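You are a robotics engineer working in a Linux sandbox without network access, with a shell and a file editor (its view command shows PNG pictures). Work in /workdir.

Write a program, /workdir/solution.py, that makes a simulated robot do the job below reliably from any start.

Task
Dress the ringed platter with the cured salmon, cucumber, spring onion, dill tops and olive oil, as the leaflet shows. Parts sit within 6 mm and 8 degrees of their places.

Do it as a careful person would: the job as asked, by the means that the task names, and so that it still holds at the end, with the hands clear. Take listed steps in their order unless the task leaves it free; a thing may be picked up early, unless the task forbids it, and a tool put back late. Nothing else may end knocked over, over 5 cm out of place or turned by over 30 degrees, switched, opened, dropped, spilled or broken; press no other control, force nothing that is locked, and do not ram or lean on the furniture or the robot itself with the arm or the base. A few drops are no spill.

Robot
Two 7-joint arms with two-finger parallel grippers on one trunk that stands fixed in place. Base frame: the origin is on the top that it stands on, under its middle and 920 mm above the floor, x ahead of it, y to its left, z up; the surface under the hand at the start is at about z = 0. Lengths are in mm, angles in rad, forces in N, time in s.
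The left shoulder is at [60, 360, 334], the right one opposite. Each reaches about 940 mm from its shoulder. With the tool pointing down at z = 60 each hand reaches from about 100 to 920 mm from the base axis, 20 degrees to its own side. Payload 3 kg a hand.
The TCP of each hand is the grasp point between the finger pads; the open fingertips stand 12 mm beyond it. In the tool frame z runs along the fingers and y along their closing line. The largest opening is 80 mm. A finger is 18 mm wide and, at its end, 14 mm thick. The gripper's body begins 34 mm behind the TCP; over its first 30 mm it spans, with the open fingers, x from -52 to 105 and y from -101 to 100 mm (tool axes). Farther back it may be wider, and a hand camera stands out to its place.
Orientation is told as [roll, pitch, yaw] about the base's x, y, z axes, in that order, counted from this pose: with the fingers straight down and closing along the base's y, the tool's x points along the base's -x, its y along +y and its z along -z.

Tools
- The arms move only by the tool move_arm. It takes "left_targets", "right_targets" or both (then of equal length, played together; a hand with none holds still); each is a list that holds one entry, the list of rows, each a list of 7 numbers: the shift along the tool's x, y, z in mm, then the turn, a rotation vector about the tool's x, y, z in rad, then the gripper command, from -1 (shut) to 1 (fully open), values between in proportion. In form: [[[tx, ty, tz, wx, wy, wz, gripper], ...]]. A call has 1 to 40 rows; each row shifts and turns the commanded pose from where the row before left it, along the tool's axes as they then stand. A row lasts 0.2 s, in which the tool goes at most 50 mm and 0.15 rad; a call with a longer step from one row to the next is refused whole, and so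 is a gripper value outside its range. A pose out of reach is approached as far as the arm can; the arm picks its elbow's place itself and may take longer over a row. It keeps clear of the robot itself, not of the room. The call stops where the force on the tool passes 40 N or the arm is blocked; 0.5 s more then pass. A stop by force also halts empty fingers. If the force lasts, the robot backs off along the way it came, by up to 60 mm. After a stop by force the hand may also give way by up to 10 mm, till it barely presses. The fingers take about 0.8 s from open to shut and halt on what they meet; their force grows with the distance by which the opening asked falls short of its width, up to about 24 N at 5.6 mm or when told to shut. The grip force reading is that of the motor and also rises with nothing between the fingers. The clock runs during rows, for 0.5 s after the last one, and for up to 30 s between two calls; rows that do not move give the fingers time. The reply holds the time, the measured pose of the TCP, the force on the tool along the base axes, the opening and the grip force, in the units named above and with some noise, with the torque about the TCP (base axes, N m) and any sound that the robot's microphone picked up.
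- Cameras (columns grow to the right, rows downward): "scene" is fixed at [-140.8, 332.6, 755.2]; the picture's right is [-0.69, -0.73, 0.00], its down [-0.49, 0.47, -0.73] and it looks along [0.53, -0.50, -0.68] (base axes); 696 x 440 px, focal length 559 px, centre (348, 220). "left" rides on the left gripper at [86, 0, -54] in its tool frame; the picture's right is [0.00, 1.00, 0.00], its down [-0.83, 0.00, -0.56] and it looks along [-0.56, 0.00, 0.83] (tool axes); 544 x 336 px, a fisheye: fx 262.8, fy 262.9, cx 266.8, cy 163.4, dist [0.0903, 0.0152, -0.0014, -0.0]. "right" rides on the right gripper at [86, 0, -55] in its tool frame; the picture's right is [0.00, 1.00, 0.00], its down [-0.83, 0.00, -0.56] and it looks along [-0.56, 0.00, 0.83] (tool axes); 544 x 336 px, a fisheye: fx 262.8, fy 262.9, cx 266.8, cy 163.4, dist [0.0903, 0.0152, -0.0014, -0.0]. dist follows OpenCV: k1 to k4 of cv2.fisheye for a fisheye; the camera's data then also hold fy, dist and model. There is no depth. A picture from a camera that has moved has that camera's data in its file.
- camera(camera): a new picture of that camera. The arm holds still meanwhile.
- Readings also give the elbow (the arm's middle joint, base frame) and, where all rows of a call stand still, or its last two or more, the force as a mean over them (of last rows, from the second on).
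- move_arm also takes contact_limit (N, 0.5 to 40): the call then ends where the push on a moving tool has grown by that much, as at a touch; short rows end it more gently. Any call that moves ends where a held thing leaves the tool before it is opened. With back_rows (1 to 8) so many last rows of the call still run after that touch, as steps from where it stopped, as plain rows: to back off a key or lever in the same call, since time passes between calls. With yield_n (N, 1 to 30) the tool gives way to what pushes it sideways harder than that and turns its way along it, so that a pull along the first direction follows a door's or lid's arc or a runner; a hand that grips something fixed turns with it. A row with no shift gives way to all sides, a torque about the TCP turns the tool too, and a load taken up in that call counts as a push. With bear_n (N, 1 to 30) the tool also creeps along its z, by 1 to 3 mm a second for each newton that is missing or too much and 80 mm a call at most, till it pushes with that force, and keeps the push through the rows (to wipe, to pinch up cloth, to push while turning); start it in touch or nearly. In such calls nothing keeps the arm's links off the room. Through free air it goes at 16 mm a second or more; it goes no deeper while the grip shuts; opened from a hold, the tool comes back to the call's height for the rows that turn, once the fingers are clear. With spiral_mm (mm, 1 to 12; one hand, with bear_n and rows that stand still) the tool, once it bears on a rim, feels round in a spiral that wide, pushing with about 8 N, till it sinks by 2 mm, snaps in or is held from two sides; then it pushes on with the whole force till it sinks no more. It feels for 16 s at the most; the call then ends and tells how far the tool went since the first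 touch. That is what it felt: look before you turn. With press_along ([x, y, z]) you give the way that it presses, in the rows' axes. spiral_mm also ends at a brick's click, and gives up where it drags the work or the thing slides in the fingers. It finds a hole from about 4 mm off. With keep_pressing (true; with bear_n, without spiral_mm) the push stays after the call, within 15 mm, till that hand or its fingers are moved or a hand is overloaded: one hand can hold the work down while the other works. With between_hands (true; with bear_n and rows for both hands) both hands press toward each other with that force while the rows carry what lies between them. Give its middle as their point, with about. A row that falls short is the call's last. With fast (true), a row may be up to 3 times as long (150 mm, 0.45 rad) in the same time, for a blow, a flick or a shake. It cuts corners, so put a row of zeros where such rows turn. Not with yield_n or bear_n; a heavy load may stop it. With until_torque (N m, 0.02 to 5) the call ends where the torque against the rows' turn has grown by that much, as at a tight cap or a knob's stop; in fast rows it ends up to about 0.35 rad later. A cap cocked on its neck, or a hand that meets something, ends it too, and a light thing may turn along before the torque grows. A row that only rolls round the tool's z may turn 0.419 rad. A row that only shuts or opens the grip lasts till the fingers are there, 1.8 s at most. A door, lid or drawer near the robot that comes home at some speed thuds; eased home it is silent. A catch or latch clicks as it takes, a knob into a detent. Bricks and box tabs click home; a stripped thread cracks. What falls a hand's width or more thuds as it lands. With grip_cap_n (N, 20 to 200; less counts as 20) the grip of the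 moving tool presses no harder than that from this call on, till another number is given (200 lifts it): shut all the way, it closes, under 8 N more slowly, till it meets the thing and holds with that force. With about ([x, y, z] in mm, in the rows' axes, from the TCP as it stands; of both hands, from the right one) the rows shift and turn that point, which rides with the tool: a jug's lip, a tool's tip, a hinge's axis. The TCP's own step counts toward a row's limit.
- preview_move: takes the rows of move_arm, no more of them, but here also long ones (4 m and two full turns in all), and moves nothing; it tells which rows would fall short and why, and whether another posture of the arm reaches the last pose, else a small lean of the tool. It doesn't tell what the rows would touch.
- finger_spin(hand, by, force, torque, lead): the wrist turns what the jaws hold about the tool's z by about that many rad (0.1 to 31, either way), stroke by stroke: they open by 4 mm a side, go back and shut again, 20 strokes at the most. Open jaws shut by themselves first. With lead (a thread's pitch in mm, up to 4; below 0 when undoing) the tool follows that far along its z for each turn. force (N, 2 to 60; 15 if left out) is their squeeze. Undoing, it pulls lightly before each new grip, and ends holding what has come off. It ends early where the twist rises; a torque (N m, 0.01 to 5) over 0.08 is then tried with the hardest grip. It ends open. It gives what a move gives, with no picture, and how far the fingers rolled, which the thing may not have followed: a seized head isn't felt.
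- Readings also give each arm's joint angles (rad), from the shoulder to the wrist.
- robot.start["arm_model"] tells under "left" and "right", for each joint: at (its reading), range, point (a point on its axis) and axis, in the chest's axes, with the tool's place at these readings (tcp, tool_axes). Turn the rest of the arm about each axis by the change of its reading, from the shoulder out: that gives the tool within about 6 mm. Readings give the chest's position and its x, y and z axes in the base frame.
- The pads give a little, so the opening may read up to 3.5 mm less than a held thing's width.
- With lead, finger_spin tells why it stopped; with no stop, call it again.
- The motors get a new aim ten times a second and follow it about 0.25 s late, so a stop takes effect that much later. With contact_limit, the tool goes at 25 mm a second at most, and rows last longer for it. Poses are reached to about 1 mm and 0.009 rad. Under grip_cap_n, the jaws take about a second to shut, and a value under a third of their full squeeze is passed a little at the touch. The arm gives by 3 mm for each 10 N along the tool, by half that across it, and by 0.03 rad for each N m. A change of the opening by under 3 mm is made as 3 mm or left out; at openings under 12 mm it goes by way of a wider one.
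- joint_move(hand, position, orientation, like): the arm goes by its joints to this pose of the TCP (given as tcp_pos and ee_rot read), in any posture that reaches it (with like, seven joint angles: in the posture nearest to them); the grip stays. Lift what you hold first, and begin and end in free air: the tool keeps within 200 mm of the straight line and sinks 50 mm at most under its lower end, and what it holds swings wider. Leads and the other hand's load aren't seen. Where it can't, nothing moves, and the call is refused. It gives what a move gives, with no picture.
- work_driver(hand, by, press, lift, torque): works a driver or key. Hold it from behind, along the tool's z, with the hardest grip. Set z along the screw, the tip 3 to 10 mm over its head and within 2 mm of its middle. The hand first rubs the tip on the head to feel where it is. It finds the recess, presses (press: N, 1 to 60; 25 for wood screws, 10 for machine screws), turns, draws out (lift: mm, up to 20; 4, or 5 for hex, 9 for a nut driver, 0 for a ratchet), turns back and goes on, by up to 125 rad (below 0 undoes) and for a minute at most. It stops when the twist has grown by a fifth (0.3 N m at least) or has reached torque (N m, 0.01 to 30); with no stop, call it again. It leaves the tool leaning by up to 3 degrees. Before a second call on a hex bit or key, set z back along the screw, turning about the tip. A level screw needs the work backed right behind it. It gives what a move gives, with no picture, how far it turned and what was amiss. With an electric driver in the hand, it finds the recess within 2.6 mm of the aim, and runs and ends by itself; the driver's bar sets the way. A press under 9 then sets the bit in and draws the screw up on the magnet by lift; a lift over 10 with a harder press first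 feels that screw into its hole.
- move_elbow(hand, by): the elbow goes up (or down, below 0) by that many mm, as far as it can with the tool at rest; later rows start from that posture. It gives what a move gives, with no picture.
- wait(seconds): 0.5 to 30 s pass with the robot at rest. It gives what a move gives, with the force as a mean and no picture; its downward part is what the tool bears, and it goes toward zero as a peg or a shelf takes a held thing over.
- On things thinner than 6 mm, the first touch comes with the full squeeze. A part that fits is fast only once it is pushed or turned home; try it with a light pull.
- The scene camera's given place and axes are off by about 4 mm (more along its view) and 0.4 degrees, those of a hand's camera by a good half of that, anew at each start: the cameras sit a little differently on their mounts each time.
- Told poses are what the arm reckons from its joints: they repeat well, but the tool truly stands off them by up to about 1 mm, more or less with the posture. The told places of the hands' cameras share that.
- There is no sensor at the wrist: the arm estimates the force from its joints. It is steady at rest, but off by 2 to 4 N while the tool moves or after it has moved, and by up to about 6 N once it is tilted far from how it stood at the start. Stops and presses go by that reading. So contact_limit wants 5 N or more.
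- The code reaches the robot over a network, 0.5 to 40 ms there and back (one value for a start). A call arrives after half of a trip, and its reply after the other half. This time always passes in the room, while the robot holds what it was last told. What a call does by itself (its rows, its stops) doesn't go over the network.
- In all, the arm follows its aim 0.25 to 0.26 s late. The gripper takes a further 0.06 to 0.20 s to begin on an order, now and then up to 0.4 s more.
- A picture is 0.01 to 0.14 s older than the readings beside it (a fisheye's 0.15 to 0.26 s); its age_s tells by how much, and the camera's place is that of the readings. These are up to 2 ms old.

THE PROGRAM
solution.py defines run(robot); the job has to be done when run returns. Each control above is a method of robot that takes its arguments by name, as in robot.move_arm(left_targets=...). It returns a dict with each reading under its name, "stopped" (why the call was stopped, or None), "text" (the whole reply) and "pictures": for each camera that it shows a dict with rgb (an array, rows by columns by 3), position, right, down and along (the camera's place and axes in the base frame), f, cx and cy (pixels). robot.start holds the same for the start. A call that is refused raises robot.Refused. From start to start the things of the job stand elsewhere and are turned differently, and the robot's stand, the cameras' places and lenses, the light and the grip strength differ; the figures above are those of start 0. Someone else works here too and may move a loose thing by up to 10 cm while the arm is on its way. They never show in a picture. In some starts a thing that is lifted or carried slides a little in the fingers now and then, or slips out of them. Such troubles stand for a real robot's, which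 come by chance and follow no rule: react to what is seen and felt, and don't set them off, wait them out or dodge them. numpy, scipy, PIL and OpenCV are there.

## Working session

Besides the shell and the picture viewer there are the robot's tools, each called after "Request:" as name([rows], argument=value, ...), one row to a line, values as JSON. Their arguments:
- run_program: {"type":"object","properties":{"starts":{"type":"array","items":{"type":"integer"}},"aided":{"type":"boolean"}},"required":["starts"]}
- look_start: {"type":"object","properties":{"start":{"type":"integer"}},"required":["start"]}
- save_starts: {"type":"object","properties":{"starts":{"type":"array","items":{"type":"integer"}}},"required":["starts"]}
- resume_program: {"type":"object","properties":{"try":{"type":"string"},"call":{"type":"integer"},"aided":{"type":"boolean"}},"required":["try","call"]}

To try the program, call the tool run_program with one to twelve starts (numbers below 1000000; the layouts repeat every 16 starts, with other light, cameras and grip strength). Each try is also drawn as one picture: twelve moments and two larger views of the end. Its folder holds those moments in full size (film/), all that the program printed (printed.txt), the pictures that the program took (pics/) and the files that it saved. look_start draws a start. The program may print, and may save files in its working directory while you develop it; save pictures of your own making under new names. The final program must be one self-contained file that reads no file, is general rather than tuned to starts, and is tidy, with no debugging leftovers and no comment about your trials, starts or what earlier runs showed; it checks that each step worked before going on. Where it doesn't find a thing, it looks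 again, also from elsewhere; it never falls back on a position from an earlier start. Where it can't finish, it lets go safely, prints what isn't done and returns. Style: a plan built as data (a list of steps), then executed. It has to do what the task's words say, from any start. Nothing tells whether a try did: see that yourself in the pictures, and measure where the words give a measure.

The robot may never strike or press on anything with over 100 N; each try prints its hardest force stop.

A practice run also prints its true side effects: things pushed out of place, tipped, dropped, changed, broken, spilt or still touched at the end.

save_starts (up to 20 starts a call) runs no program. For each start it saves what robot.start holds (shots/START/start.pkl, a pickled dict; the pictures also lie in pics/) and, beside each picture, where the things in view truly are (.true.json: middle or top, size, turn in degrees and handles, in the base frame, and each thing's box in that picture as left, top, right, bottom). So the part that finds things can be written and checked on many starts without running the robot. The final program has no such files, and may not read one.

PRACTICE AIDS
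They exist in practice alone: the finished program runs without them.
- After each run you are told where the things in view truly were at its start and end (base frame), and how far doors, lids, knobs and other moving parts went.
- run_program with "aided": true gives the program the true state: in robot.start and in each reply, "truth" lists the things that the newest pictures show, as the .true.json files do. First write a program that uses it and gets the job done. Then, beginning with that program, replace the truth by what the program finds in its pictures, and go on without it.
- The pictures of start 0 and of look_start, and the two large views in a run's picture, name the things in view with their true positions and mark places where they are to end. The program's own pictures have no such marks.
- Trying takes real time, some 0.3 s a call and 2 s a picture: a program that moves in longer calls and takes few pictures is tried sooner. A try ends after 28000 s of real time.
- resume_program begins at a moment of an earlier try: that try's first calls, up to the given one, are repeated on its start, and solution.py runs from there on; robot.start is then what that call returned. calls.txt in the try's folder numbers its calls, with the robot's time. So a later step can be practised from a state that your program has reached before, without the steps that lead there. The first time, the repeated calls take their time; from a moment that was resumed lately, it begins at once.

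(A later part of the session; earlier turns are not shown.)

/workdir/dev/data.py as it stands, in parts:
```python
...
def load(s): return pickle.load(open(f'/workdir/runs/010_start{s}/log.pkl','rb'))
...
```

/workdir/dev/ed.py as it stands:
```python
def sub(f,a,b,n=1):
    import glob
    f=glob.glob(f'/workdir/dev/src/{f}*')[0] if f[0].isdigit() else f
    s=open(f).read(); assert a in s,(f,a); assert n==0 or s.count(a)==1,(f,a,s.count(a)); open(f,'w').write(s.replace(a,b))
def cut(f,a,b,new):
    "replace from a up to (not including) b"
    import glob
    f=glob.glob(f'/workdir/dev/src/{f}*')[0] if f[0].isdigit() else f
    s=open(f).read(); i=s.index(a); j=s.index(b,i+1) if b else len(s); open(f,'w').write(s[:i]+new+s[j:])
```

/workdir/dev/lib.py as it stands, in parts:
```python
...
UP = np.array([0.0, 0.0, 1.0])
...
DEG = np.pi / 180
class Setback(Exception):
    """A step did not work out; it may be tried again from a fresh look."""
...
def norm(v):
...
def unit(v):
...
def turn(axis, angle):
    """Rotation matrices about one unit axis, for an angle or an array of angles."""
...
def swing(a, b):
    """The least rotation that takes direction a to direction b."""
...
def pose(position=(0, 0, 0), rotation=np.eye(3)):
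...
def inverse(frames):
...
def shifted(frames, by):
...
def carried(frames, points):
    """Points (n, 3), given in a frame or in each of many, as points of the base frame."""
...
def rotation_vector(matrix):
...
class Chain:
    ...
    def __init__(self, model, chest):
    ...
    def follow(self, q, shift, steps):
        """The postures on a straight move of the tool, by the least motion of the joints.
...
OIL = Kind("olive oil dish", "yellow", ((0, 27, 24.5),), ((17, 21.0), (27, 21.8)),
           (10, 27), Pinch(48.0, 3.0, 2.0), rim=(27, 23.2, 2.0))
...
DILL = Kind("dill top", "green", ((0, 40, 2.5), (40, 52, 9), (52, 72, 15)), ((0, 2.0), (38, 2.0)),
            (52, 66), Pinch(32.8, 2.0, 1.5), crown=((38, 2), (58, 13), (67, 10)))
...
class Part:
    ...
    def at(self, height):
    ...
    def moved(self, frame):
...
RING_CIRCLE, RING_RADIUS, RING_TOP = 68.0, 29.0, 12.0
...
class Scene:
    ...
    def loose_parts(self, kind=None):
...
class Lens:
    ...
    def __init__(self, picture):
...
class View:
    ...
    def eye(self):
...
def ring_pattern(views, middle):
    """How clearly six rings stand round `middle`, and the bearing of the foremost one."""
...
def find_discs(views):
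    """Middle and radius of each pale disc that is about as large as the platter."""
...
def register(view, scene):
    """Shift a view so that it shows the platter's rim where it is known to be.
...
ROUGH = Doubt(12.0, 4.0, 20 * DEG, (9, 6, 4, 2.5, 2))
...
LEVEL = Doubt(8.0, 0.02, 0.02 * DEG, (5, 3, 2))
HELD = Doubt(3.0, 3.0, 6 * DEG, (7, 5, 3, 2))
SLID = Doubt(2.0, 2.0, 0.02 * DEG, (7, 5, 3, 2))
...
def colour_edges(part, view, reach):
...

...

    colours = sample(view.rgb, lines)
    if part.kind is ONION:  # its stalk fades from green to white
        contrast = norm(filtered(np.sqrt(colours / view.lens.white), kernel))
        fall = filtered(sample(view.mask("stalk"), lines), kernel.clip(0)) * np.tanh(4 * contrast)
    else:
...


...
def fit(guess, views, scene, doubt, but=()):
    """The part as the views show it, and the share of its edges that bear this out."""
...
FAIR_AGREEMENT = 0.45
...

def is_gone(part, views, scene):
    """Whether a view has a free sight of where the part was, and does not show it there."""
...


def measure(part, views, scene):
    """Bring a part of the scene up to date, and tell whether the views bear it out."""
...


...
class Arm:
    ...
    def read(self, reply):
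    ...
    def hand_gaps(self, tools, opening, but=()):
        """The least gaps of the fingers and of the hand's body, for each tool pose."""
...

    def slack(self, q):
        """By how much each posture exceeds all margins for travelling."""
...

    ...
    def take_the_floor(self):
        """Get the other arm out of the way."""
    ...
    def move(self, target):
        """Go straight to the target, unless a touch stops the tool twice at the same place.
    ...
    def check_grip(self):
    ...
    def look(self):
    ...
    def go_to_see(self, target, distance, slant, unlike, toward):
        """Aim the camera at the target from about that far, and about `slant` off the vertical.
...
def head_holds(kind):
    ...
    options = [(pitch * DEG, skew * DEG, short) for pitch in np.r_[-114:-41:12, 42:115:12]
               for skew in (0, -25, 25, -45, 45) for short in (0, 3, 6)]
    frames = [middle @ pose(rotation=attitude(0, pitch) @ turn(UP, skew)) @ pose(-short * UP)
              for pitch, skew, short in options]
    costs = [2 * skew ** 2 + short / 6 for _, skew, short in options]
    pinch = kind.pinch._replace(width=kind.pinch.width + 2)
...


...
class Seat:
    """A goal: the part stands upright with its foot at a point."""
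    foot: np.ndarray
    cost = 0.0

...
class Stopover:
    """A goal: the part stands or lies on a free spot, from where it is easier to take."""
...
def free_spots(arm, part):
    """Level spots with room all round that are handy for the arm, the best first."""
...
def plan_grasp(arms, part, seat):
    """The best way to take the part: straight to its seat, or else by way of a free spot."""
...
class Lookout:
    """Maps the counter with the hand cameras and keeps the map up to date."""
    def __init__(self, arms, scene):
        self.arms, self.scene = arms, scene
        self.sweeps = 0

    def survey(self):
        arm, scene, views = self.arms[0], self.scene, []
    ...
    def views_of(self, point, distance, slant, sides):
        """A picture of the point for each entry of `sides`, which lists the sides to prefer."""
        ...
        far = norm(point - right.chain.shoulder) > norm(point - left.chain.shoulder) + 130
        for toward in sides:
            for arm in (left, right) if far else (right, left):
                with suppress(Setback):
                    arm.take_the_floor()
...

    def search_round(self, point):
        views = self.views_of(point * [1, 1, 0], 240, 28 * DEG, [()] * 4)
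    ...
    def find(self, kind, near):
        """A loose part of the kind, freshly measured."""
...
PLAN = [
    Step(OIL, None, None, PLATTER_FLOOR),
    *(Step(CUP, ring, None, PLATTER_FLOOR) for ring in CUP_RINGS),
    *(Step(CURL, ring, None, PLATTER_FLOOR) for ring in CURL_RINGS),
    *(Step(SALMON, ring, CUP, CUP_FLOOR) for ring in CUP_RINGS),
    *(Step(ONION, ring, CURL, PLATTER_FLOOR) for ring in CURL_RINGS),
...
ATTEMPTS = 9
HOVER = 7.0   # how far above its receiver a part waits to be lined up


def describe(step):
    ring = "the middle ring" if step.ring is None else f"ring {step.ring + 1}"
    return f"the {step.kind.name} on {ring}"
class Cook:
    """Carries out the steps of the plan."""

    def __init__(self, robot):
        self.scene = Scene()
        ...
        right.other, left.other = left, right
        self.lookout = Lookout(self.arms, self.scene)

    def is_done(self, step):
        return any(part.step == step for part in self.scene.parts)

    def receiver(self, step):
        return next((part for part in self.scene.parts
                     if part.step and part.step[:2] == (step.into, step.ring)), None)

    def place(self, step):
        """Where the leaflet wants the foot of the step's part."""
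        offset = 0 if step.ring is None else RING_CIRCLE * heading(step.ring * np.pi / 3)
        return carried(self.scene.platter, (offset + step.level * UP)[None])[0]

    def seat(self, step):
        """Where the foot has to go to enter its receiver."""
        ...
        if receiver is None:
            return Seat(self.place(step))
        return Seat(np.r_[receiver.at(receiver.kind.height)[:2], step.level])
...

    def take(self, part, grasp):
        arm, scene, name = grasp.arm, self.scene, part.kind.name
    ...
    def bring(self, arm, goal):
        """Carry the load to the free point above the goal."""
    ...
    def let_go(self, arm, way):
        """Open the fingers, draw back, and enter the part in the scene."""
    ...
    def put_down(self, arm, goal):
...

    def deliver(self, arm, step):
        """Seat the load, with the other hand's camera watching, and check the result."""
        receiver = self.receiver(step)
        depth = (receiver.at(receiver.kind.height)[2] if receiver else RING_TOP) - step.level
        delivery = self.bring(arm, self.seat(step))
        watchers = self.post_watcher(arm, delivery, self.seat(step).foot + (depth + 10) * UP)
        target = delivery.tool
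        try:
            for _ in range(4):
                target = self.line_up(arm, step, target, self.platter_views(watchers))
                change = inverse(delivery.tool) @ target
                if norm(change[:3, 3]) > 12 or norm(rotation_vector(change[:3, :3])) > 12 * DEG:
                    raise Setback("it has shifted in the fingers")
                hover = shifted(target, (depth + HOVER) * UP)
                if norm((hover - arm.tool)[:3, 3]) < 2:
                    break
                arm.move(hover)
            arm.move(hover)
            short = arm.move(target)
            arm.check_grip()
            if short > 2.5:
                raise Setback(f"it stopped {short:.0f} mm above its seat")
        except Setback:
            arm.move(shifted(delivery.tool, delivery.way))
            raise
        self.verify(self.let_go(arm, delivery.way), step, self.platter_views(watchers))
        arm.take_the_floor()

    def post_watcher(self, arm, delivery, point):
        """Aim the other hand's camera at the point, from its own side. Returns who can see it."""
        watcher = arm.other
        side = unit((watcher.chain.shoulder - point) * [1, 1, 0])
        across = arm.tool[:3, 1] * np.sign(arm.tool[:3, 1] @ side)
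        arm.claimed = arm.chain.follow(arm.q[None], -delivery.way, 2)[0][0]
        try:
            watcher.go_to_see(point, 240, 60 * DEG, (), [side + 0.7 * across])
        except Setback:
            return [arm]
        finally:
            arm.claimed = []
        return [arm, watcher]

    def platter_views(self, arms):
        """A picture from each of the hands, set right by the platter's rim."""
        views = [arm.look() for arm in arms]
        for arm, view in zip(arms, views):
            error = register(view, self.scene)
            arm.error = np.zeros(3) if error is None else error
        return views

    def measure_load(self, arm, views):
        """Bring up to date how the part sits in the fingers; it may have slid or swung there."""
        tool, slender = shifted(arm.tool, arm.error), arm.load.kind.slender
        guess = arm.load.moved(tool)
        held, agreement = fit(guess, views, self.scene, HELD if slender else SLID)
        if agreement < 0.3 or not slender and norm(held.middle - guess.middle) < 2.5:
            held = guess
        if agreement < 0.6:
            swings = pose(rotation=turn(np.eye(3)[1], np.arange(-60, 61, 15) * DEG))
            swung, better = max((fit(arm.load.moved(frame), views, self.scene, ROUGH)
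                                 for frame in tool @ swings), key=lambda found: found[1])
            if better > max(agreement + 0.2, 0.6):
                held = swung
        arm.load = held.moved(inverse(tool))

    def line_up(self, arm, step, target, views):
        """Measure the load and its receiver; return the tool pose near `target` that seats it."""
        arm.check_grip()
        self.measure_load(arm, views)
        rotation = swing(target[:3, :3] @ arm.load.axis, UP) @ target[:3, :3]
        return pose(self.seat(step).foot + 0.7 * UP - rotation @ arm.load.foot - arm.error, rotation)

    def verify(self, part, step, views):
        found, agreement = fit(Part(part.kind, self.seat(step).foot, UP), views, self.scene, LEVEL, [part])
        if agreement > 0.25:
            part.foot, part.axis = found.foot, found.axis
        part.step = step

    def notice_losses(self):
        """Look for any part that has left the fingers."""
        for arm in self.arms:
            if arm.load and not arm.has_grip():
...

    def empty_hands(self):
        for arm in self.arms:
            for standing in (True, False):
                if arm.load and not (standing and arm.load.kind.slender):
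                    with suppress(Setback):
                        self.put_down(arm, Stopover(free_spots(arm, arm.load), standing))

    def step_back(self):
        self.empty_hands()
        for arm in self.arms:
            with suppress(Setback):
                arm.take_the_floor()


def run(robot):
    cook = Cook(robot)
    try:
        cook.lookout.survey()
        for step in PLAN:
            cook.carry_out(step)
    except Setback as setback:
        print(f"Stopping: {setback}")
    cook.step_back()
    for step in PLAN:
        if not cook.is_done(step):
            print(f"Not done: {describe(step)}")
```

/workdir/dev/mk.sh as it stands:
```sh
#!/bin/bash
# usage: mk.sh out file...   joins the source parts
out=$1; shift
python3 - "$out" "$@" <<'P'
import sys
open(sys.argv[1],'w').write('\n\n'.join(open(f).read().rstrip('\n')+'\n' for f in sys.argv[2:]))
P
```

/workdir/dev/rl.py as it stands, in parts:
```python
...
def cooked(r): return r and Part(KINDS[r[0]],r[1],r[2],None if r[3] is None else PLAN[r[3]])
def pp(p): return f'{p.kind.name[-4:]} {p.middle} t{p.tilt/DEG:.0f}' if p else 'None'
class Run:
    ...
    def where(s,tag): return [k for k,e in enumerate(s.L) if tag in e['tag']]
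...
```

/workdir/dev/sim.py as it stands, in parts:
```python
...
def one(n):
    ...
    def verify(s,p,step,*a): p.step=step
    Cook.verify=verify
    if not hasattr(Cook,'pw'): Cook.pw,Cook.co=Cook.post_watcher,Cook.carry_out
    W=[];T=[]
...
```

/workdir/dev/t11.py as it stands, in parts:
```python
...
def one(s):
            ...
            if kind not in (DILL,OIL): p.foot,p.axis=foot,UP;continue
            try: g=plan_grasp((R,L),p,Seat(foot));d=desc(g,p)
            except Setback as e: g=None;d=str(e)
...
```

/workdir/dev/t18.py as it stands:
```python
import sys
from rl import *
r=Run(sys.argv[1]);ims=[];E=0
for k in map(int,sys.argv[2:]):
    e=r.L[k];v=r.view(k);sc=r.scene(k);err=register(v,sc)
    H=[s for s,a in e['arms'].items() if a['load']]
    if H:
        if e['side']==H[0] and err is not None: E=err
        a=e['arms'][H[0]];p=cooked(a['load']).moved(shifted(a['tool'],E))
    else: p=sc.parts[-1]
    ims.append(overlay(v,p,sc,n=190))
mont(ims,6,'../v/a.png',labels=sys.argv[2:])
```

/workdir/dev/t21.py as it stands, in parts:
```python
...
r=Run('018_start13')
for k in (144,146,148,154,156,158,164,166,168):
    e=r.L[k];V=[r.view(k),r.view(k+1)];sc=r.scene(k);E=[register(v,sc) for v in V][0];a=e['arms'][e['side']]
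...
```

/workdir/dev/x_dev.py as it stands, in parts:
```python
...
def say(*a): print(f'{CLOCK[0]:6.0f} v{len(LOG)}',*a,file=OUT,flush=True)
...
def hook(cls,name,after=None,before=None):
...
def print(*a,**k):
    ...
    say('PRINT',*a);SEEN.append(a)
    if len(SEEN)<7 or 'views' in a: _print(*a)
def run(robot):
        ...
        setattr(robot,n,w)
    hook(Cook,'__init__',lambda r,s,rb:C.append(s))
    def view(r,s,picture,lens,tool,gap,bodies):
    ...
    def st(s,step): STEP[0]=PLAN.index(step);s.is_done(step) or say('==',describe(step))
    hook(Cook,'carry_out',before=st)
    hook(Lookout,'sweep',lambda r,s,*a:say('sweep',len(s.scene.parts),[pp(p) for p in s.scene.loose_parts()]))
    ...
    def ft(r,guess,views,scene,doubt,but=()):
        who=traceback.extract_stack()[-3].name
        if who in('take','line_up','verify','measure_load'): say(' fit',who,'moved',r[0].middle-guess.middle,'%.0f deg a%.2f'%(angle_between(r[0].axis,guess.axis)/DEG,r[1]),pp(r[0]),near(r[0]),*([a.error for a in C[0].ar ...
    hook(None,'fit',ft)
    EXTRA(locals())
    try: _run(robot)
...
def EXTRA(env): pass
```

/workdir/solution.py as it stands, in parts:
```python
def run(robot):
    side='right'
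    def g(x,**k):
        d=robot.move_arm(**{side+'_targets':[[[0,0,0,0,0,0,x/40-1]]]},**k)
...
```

```bash
cd /workdir/dev; sed -i 's/for k in (144,146,148,154,156,158,164,166,168)/for k in (178,180,182,188,190,192)/' t21.py; python3 t21.py; sed -e 's/if part.kind is ONION:  # its/if part.kind.slender:  # its/; s/view.mask("stalk")/view.mask("stalk" if part.kind is ONION else "green")/' -i lib.py; python3 t21.py; ./mk.sh lib.py src/*.py;python3 t18.py 018_start13 178 179 180 181 182 183 188 189 190 191 192 193
```

```text
178 [-0.4 -0.1 -0.1] t2 a0.79 [-0.6 -0.1 -0.2] t2 a0.79 [-0.2 -0.2  0.3] t2 a0.78 off 0.13
180 [-0.1 -0.2  0. ] t0 a0.78 [-0.2 -0.2  0. ] t0 a0.79 [-0.1 -0.1  0.7] t1 a0.78 off 0.18
182 [-1.5 -2.7 -0. ] t0 a0.68 [-1.3 -2.7 -0. ] t0 a0.68 [-5.5  4.8  3. ] t0 a0.12 off 0.07
188 [1.5 0.7 2.6] t2 a0.62 [1.5 0.7 2.6] t2 a0.62 [1.7 0.6 3.1] t1 a0.62 off 0.44
190 [-1.8 -0.1  0.2] t1 a0.81 [-1.9 -0.1  0.2] t2 a0.81 [-1.6 -0.1  0.6] t0 a0.83 off 0.41
192 [-2.3 -1.6  0. ] t0 a0.87 [-2.2 -1.5  0. ] t0 a0.86 [-2.4 -1.6  3. ] t0 a0.87 off 0.17
178 [ 0.1 -0.4  0.3] t2 a0.77 [-0.3 -0.4  0.9] t1 a0.77 [-0.1 -0.5  2. ] t1 a0.77 off 0.28
180 [-0.7 -0.3  0.8] t1 a0.75 [-0.9 -0.4  0.8] t2 a0.75 [-0.5 -0.2  4.3] t0 a0.77 off 0.29
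182 [-1.3 -2.7 -0. ] t0 a0.53 [-0.9 -2.8 -0. ] t0 a0.53 [-1.6 -2.6  3. ] t0 a0.58 off 0.08
188 [1.8 0.7 2.9] t2 a0.73 [1.6 0.6 2.9] t3 a0.73 [1.9 0.6 3.3] t1 a0.72 off 0.36
190 [-1.5 -0.   0.3] t1 a0.80 [-1.6 -0.1  0.3] t2 a0.81 [-1.4 -0.1  0.6] t1 a0.80 off 0.43
192 [-2.1 -1.8 -0. ] t0 a0.69 [-1.9 -1.8 -0. ] t0 a0.67 [-2.3 -1.7  3. ] t0 a0.69 off 0.31
```

View /workdir/v/a.png

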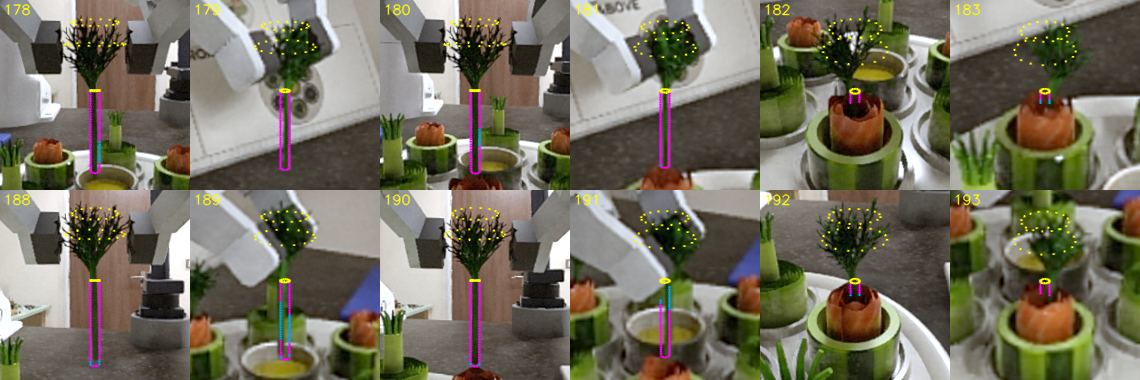

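```bash
cd /workdir/dev; cat > /tmp/e.py <<'E'
from ed import *
sub('70','for short in (0, 3, 6)]','for short in (0, 2, 4, 6)]')
sub('70','2 * skew ** 2 + short / 6','2 * skew ** 2 + (short / 4) ** 2')
sub('70','''    """A goal: the part stands upright with its foot at a point."""
    foot: np.ndarray
''','''    """A goal: the part stands upright with its foot at a point, so deep in what receives it."""
    foot: np.ndarray
    depth: float
''')
sub('t11.py','Seat(foot)','Seat(foot,0)')
sub('85','''HOVER = 7.0   # how far above its receiver a part waits to be lined up
''','''HOVER = 7.0   # how far above its receiver a part waits to be lined up
PLACE_TOLERANCE, TILT_TOLERANCE = 6.0, 8 * DEG
# A dill stem has play in its roll. Set against one side of the hole, it has no way left to fall.
STEM_SHIFT, STEM_LEAN = 1.0, 4.5 * DEG
''')
sub('85','''        self.lookout = Lookout(self.arms, self.scene)
''','''        self.lookout = Lookout(self.arms, self.scene)
        self.attempts = dict.fromkeys(plan, 0)

    def carry_out(self):
        self.lookout.survey()
        while due := self.due_steps():
            self.attempt(due[0])
            if not self.due_steps():
                self.lookout.look_over_platter()

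    def due_steps(self):
        return [step for step, attempts in self.attempts.items()
                if attempts < ATTEMPTS and not self.is_done(step)
                and (step.into is None or self.receiver(step))]
''')
sub('85','def __init__(self, robot):','def __init__(self, robot, plan):')
sub('85','steps of the plan.','steps of a plan.')
cut('85','            return Seat(self.place(step))','    def take(self','''            return Seat(self.place(step), RING_TOP - step.level)
        top = receiver.at(receiver.kind.height)
        return Seat(np.r_[top[:2], step.level], top[2] - step.level)

    def fulfils(self, part, step):
        off = part.foot - self.place(step)
        return norm(off[:2]) < PLACE_TOLERANCE - 1.5 and off[2] < 3 and part.tilt < TILT_TOLERANCE

    def attempt(self, step):
        self.attempts[step] += 1
        if any(arm.load and arm.load.kind is not step.kind for arm in self.arms):
            self.empty_hands()
        try:
            holder = next((arm for arm in self.arms if arm.load), None) or self.fetch(step)
            if holder:
                self.deliver(holder, step)
        except Setback as setback:
            print(f"{describe(step)}: {setback}")
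            self.notice_losses()
            if self.attempts[step] % 3 == 0:
                self.empty_hands()

    def fetch(self, step):
        """Get a part for the step into a hand that can seat it, and return that arm.

        Returns None if a part turns out to sit in the step's place already.
        """
        seat = self.seat(step)
        near = seat.foot
        for _ in range(4):
            part = self.lookout.find(step.kind, near)
            if self.fulfils(part, step):
                part.step = step
                return None
            part.failures += 1
            grasp = plan_grasp(self.arms, part, seat)
            self.take(part, grasp)
            if grasp.goal is seat:
                return grasp.arm
            near = self.put_down(grasp.arm, grasp.goal).middle
        raise Setback("it does not come to lie handy")

''')
cut('85','    def deliver(self','    def notice_losses','''    def deliver(self, arm, step):
        """Seat the load, with the other hand's camera watching, and check the result."""
        seat = self.seat(step)
        delivery = self.bring(arm, seat)
        watchers = self.post_watcher(arm, delivery, seat.foot + (seat.depth + 10) * UP)
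        try:
            self.insert(arm, step, delivery.tool, watchers)
        except Setback:
            arm.move(shifted(delivery.tool, delivery.way))
            raise
        self.verify(self.let_go(arm, delivery.way), step, watchers)

    def post_watcher(self, arm, delivery, point):
        """Aim the other hand's camera at the point, from its own side. Returns who can see it."""
        watcher, watchers = arm.other, [arm]
        side = unit((watcher.chain.shoulder - point) * [1, 1, 0])
        across = arm.tool[:3, 1] * np.sign(arm.tool[:3, 1] @ side)
        near_by = (watcher.tool[:3, 3] - point) * [1, 1, 0]
        arm.claimed = arm.chain.follow(arm.q[None], -delivery.way, 2)[0][0]
        for distance, slant, toward in ((240, 60, side + 0.7 * across), (280, 45, side),
                                        (380, 50, near_by)):
            with suppress(Setback):
                watcher.go_to_see(point, distance, slant * DEG, (), [toward])
                watchers.append(watcher)
                break
        arm.claimed = []
        return watchers

    def insert(self, arm, step, planned, watchers):
        """Line the load up just above its receiver, and lower it in."""
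        height = (self.seat(step).depth + HOVER) * UP
        for _ in range(4):
            target = self.line_up(arm, step, planned, watchers)
            change = inverse(planned) @ target
            if norm(change[:3, 3]) > 15 or norm(rotation_vector(change[:3, :3])) > 14 * DEG:
                raise Setback("it has shifted in the fingers")
            correction = norm((shifted(target, height) - arm.tool)[:3, 3])
            arm.move(shifted(target, height))
            if correction < 2.5:
                break
        short = arm.move(target)
        arm.check_grip()
        if short > 2.5:
            raise Setback(f"it stopped {short:.0f} mm above its seat")

    def line_up(self, arm, step, planned, watchers):
        """Measure the load and its receiver; return the tool pose near `planned` that seats it."""
        arm.check_grip()
        views = self.lookout.platter_views(watchers)
        held, receiver = self.measure_load(arm, views), self.receiver(step)
        with_load = replace(self.scene, parts=self.scene.parts + [held])
        if receiver and is_gone(receiver, views, with_load):
            receiver.step = None
            raise Setback(f"the {receiver.kind.name} is not where it was")
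        side = unit(planned[:3, 0] * [1, 1, 0]) * (step.kind is DILL)
        foot = self.seat(step).foot + 0.7 * UP + STEM_SHIFT * side
        rotation = swing(planned[:3, :3] @ arm.load.axis, UP + STEM_LEAN * side) @ planned[:3, :3]
        return pose(foot - rotation @ arm.load.foot - arm.error, rotation)

    def measure_load(self, arm, views):
        """Bring up to date how the part sits in the fingers; it may have slid or swung there."""
        tool = shifted(arm.tool, arm.error)
        guess = arm.load.moved(tool)
        precise = guess.kind.slender and len(views) > 1
        held, agreement = fit(guess, views, self.scene, HELD if precise else SLID)
        if agreement < 0.3 or not precise and norm(held.middle - guess.middle) < 2.5:
            held = guess
        if agreement < (0.6 if len(views) > 1 else 0.3):
            swings = pose(rotation=turn(np.eye(3)[1], np.arange(-60, 61, 15) * DEG))
            swung, better = max((fit(arm.load.moved(frame), views, self.scene, ROUGH)
                                 for frame in tool @ swings), key=lambda found: found[1])
            if better > max(agreement + 0.2, 0.6):
                held = swung
        arm.load = held.moved(inverse(tool))
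        return held

    def verify(self, part, step, watchers):
        """Count the step as done if the part is seen to sit in its place."""
        views = self.lookout.platter_views(watchers)
        if not (measure_seated(part, views, self.scene) and self.fulfils(part, step)):
            views = self.lookout.views_round(part.middle)
            if not (measure_seated(part, views, self.scene) and self.fulfils(part, step)):
                raise Setback("it does not sit in its place")
        part.step = step

''')
cut('85','    def empty_hands',None,'''    def empty_hands(self):
        """Set down what the hands hold: on a free spot, or else right where they are."""
        for arm in self.arms:
            for standing in (True, False):
                if arm.load and not (standing and arm.load.kind.slender):
                    with suppress(Setback):
                        self.put_down(arm, Stopover(free_spots(arm, arm.load), standing))
            if arm.load:
                way = arm.headroom() * UP
                arm.move(shifted(arm.tool, -way))
                self.let_go(arm, way)

    def step_back(self):
        self.empty_hands()
        for arm in self.arms:
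            with suppress(Setback):
                arm.take_the_floor()


def run(robot):
    cook = Cook(robot, PLAN)
    try:
        cook.carry_out()
    except Setback as setback:
        print(f"Stopping: {setback}")
    cook.step_back()
    for step in PLAN:
        if not cook.is_done(step):
            print(f"Not done: {describe(step)}")
''')
sub('60','''    def slack(self, q):''','''    def headroom(self):
        """How far the hand can sink before it or its load meets something."""
        drops = np.arange(0.0, 600.0)
        balls = np.vstack([self.chain.hand, self.load.balls()])
        tools = shifted(self.tool, -drops[:, None] * UP)
        gaps = (self.scene.distance(carried(tools, balls[:, :3])) - balls[:, 3]).min(-1)
        return drops[np.argmax(np.minimum(gaps, self.hand_gaps(tools, self.opening)[0]) < 2)]

    def slack(self, q):''')
sub('54','''def measure(part, views, scene):''','''def measure_seated(part, views, scene):
    """The same for a part that was set into another; a slender one can only lean on its foot."""
    found, agreement = fit(part, views, scene, LEVEL, [part])
    if agreement < FAIR_AGREEMENT or is_gone(found, views, replace_part(scene, part)):
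        return False
    if part.kind.slender:
        part.axis = unit(found.at(part.kind.outline[-1][0] - 4) - part.foot)
    else:
        part.foot = found.foot
    return True


def measure(part, views, scene):''')
s=open('src/54_detect.py').read();i=s.index('def measure_seated');j=s.index('def measure(part')
s=s[:i]+s[j:]+'\n\n'+s[i:j].rstrip()+'\n';s=s.replace('is_gone(found, views, replace_part(scene, part))','is_gone(part, views, scene)');open('src/54_detect.py','w').write(s)
sub('80','''    def search_round(self, point):''','''    def platter_views(self, arms):
        """A picture from each of the hands where it is, set right by the platter's rim."""
        views = [arm.look() for arm in arms]
        errors = [register(view, self.scene) for view in views]
        for arm, error in zip(arms, errors):
            arm.error = np.zeros(3) if error is None else error
        self.platter_lost = len(views) > 1 and all(error is None for error in errors)
        if self.platter_lost:
            raise Setback("the platter is not where it was")
        return views

    def views_round(self, point, distance=200):
        """Pictures of a point on the platter from three sides, set right by its rim."""
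        views = self.views_of(point, distance, 45 * DEG, [()] * 3)
        for view in views:
            register(view, self.scene)
        return views

    def find_platter_again(self):
        scene, old = self.scene, self.scene.platter
        views = self.views_of(old[:3, 3], 330, 20 * DEG, [()] * 3)
        for middle, _ in find_discs(views):
            if norm(middle - old[:3, 3]) < 150:
                scene.platter = pose(middle, turn(UP, ring_pattern(views, middle)[1]))
                self.platter_lost = False
        for part in set(scene.parts) - set(scene.loose_parts()):
            part.foot = part.moved(scene.platter @ inverse(old)).foot

    def look_over_platter(self):
        """Take back the steps whose parts are no longer on the platter."""
        views = self.views_round(self.scene.platter[:3, 3] + 30 * UP, 260)
        for part in self.scene.parts:
            if part.step and is_gone(part, views, self.scene):
                part.step = None

    def search_round(self, point):''')
sub('80','''        self.sweeps = 0
''','''        self.sweeps = 0
        self.platter_lost = False
''')
sub('80','''        for toward in sides:
            for arm in (left, right) if far else (right, left):
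''','''        for toward in sides:
            for arm in (left, right) if right.load or far and not left.load else (right, left):
''')
sub('85','''        """Look for any part that has left the fingers."""
''','''        """Look for any part that has left the fingers, and for the platter if it has moved."""
        if self.lookout.platter_lost:
            self.lookout.find_platter_again()
''')
sub('x_dev.py',"hook(Cook,'carry_out',before=st)","hook(Cook,'attempt',before=st)")
sub('x_dev.py',"lambda r,s,rb:C","lambda r,s,*a:C")
sub('x_dev.py',"'line_up','verify',","'measure_seated',")
sub('x_dev.py',"    EXTRA(locals())","    hook(None,'is_gone',lambda r,p,*a:r and say('GONE',pp(p),traceback.extract_stack()[-3].name))\n    EXTRA(locals())")
sub('sim.py',"Cook.carry_out","Cook.attempt",0)
sub('sim.py',"Cook.verify=verify","Cook.verify=verify;lib.measure_seated=lambda *a:True")
E
PYTHONPATH=. python3 /tmp/e.py; ./mk.sh lib.py src/*.py; cat > t22.py <<'E'
"seated checks, offline"
import sys
from rl import *
for n in sys.argv[1:]:
    r=Run(n);K=[k for k in r.where('platter_views')];i=0
    while i<len(K):
        k=K[i];ks=[k]+[k+1]*(k+1 in K and r.L[k+1]['side']!=r.L[k]['side']);i+=len(ks)
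        e=r.L[k];V=[r.view(j) for j in ks];sc=r.scene(k);E=[register(v,sc) for v in V];a=e['arms'][e['side']];st=PLAN[e['step']]
        if any(x is None for x in E): print(n,k,'no rim',[x is None for x in E])
        if a['load']:
            rec=[p for p in sc.parts if p.step and p.step[:2]==(st.into,st.ring)]
            sc.parts.append(cooked(a['load']).moved(a['tool']))
            if rec and is_gone(rec[0],V,sc): print(n,k,'receiver gone')
        else:
            p=sc.parts[-1];q,ag=fit(p,V,sc,LEVEL,[p]);print(f'{p.kind.name[-4:]}{len(V)} {ag:.2f}'+' GONE'*int(is_gone(p,V,sc)),*['GONE '+pp(x) for x in sc.parts if x.step and is_gone(x,V,sc)],end='; ')
    print()
E
python3 t22.py 018_start13 018_start1 018_start3 018_start10; OMP_NUM_THREADS=1 python3 sim.py 16 28 | cut -c1-200
```

```text
dish2 0.52;  cup2 0.61;  cup2 0.61;  cup2 0.75; curl2 0.69; curl2 0.63; curl2 0.75; roll2 0.76; roll2 0.65; roll1 0.78; rush2 0.86; rush2 0.88; rush2 0.95;  top2 0.70;  top2 0.88;  top1 0.32; 
dish2 0.46;  cup2 0.64; 
dish2 0.49;  cup2 0.64;  cup2 0.70; 

== 16
  stopover salmon roll [ 184.9 -335.    13.2] [-0.2  1.  -0. ] left 10.4 w31
  stopover dill top [ 501.5 -136.9    9.5] [1.  0.2 0.2] right 5.8 w34.8
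326/60/80 298/60/100 298/60/50 298/60/100 298/60/80 355/60/100 298/60/80 298/60/100 280/45/116 269/60/51 298/60/110 298/60/70 298/60/110 240/60/140 471/54/30 240/60/130
3s10 3s9 3s11 3s10 3s9 3s10 3s9 5s9 44s27 9s14 3s10 3s10 3s9 6s16 51s10 3s11 way 223
== 28
  stopover dill top [ 514.6 -126.1    8.6] [0.2 0.9 0.2] right 7.3 w34.8
298/60/120 298/60/110 269/60/140 298/60/100 298/60/120 326/60/80 269/60/140 298/60/90 269/60/119 298/60/110 298/60/70 240/60/150 240/60/150 269/60/110 314/48/100 381/55/50
3s8 2s11 3s11 3s12 3s9 3s10 3s9 9s9 9s14 5s9 4s9 3s9 3s12 22s18 57s12 18s10 way 202
```

```bash
cd /workdir/dev; cat > /tmp/e.py <<'E'
from ed import *
sub('54','''    if agreement < FAIR_AGREEMENT or is_gone(part, views, scene):''','''    needed = 0.3 if part.kind is OIL else FAIR_AGREEMENT  # its rim hardly shows against white
    if agreement < needed or is_gone(part, views, scene):''')
sub('x_dev.py',"if len(SEEN)<7","if len(SEEN)<4")
E
PYTHONPATH=. python3 /tmp/e.py; ./mk.sh lib.py src/*.py; ./mk.sh ../solution.py src/*.py x_dev.py
```

```text
(no output)
```

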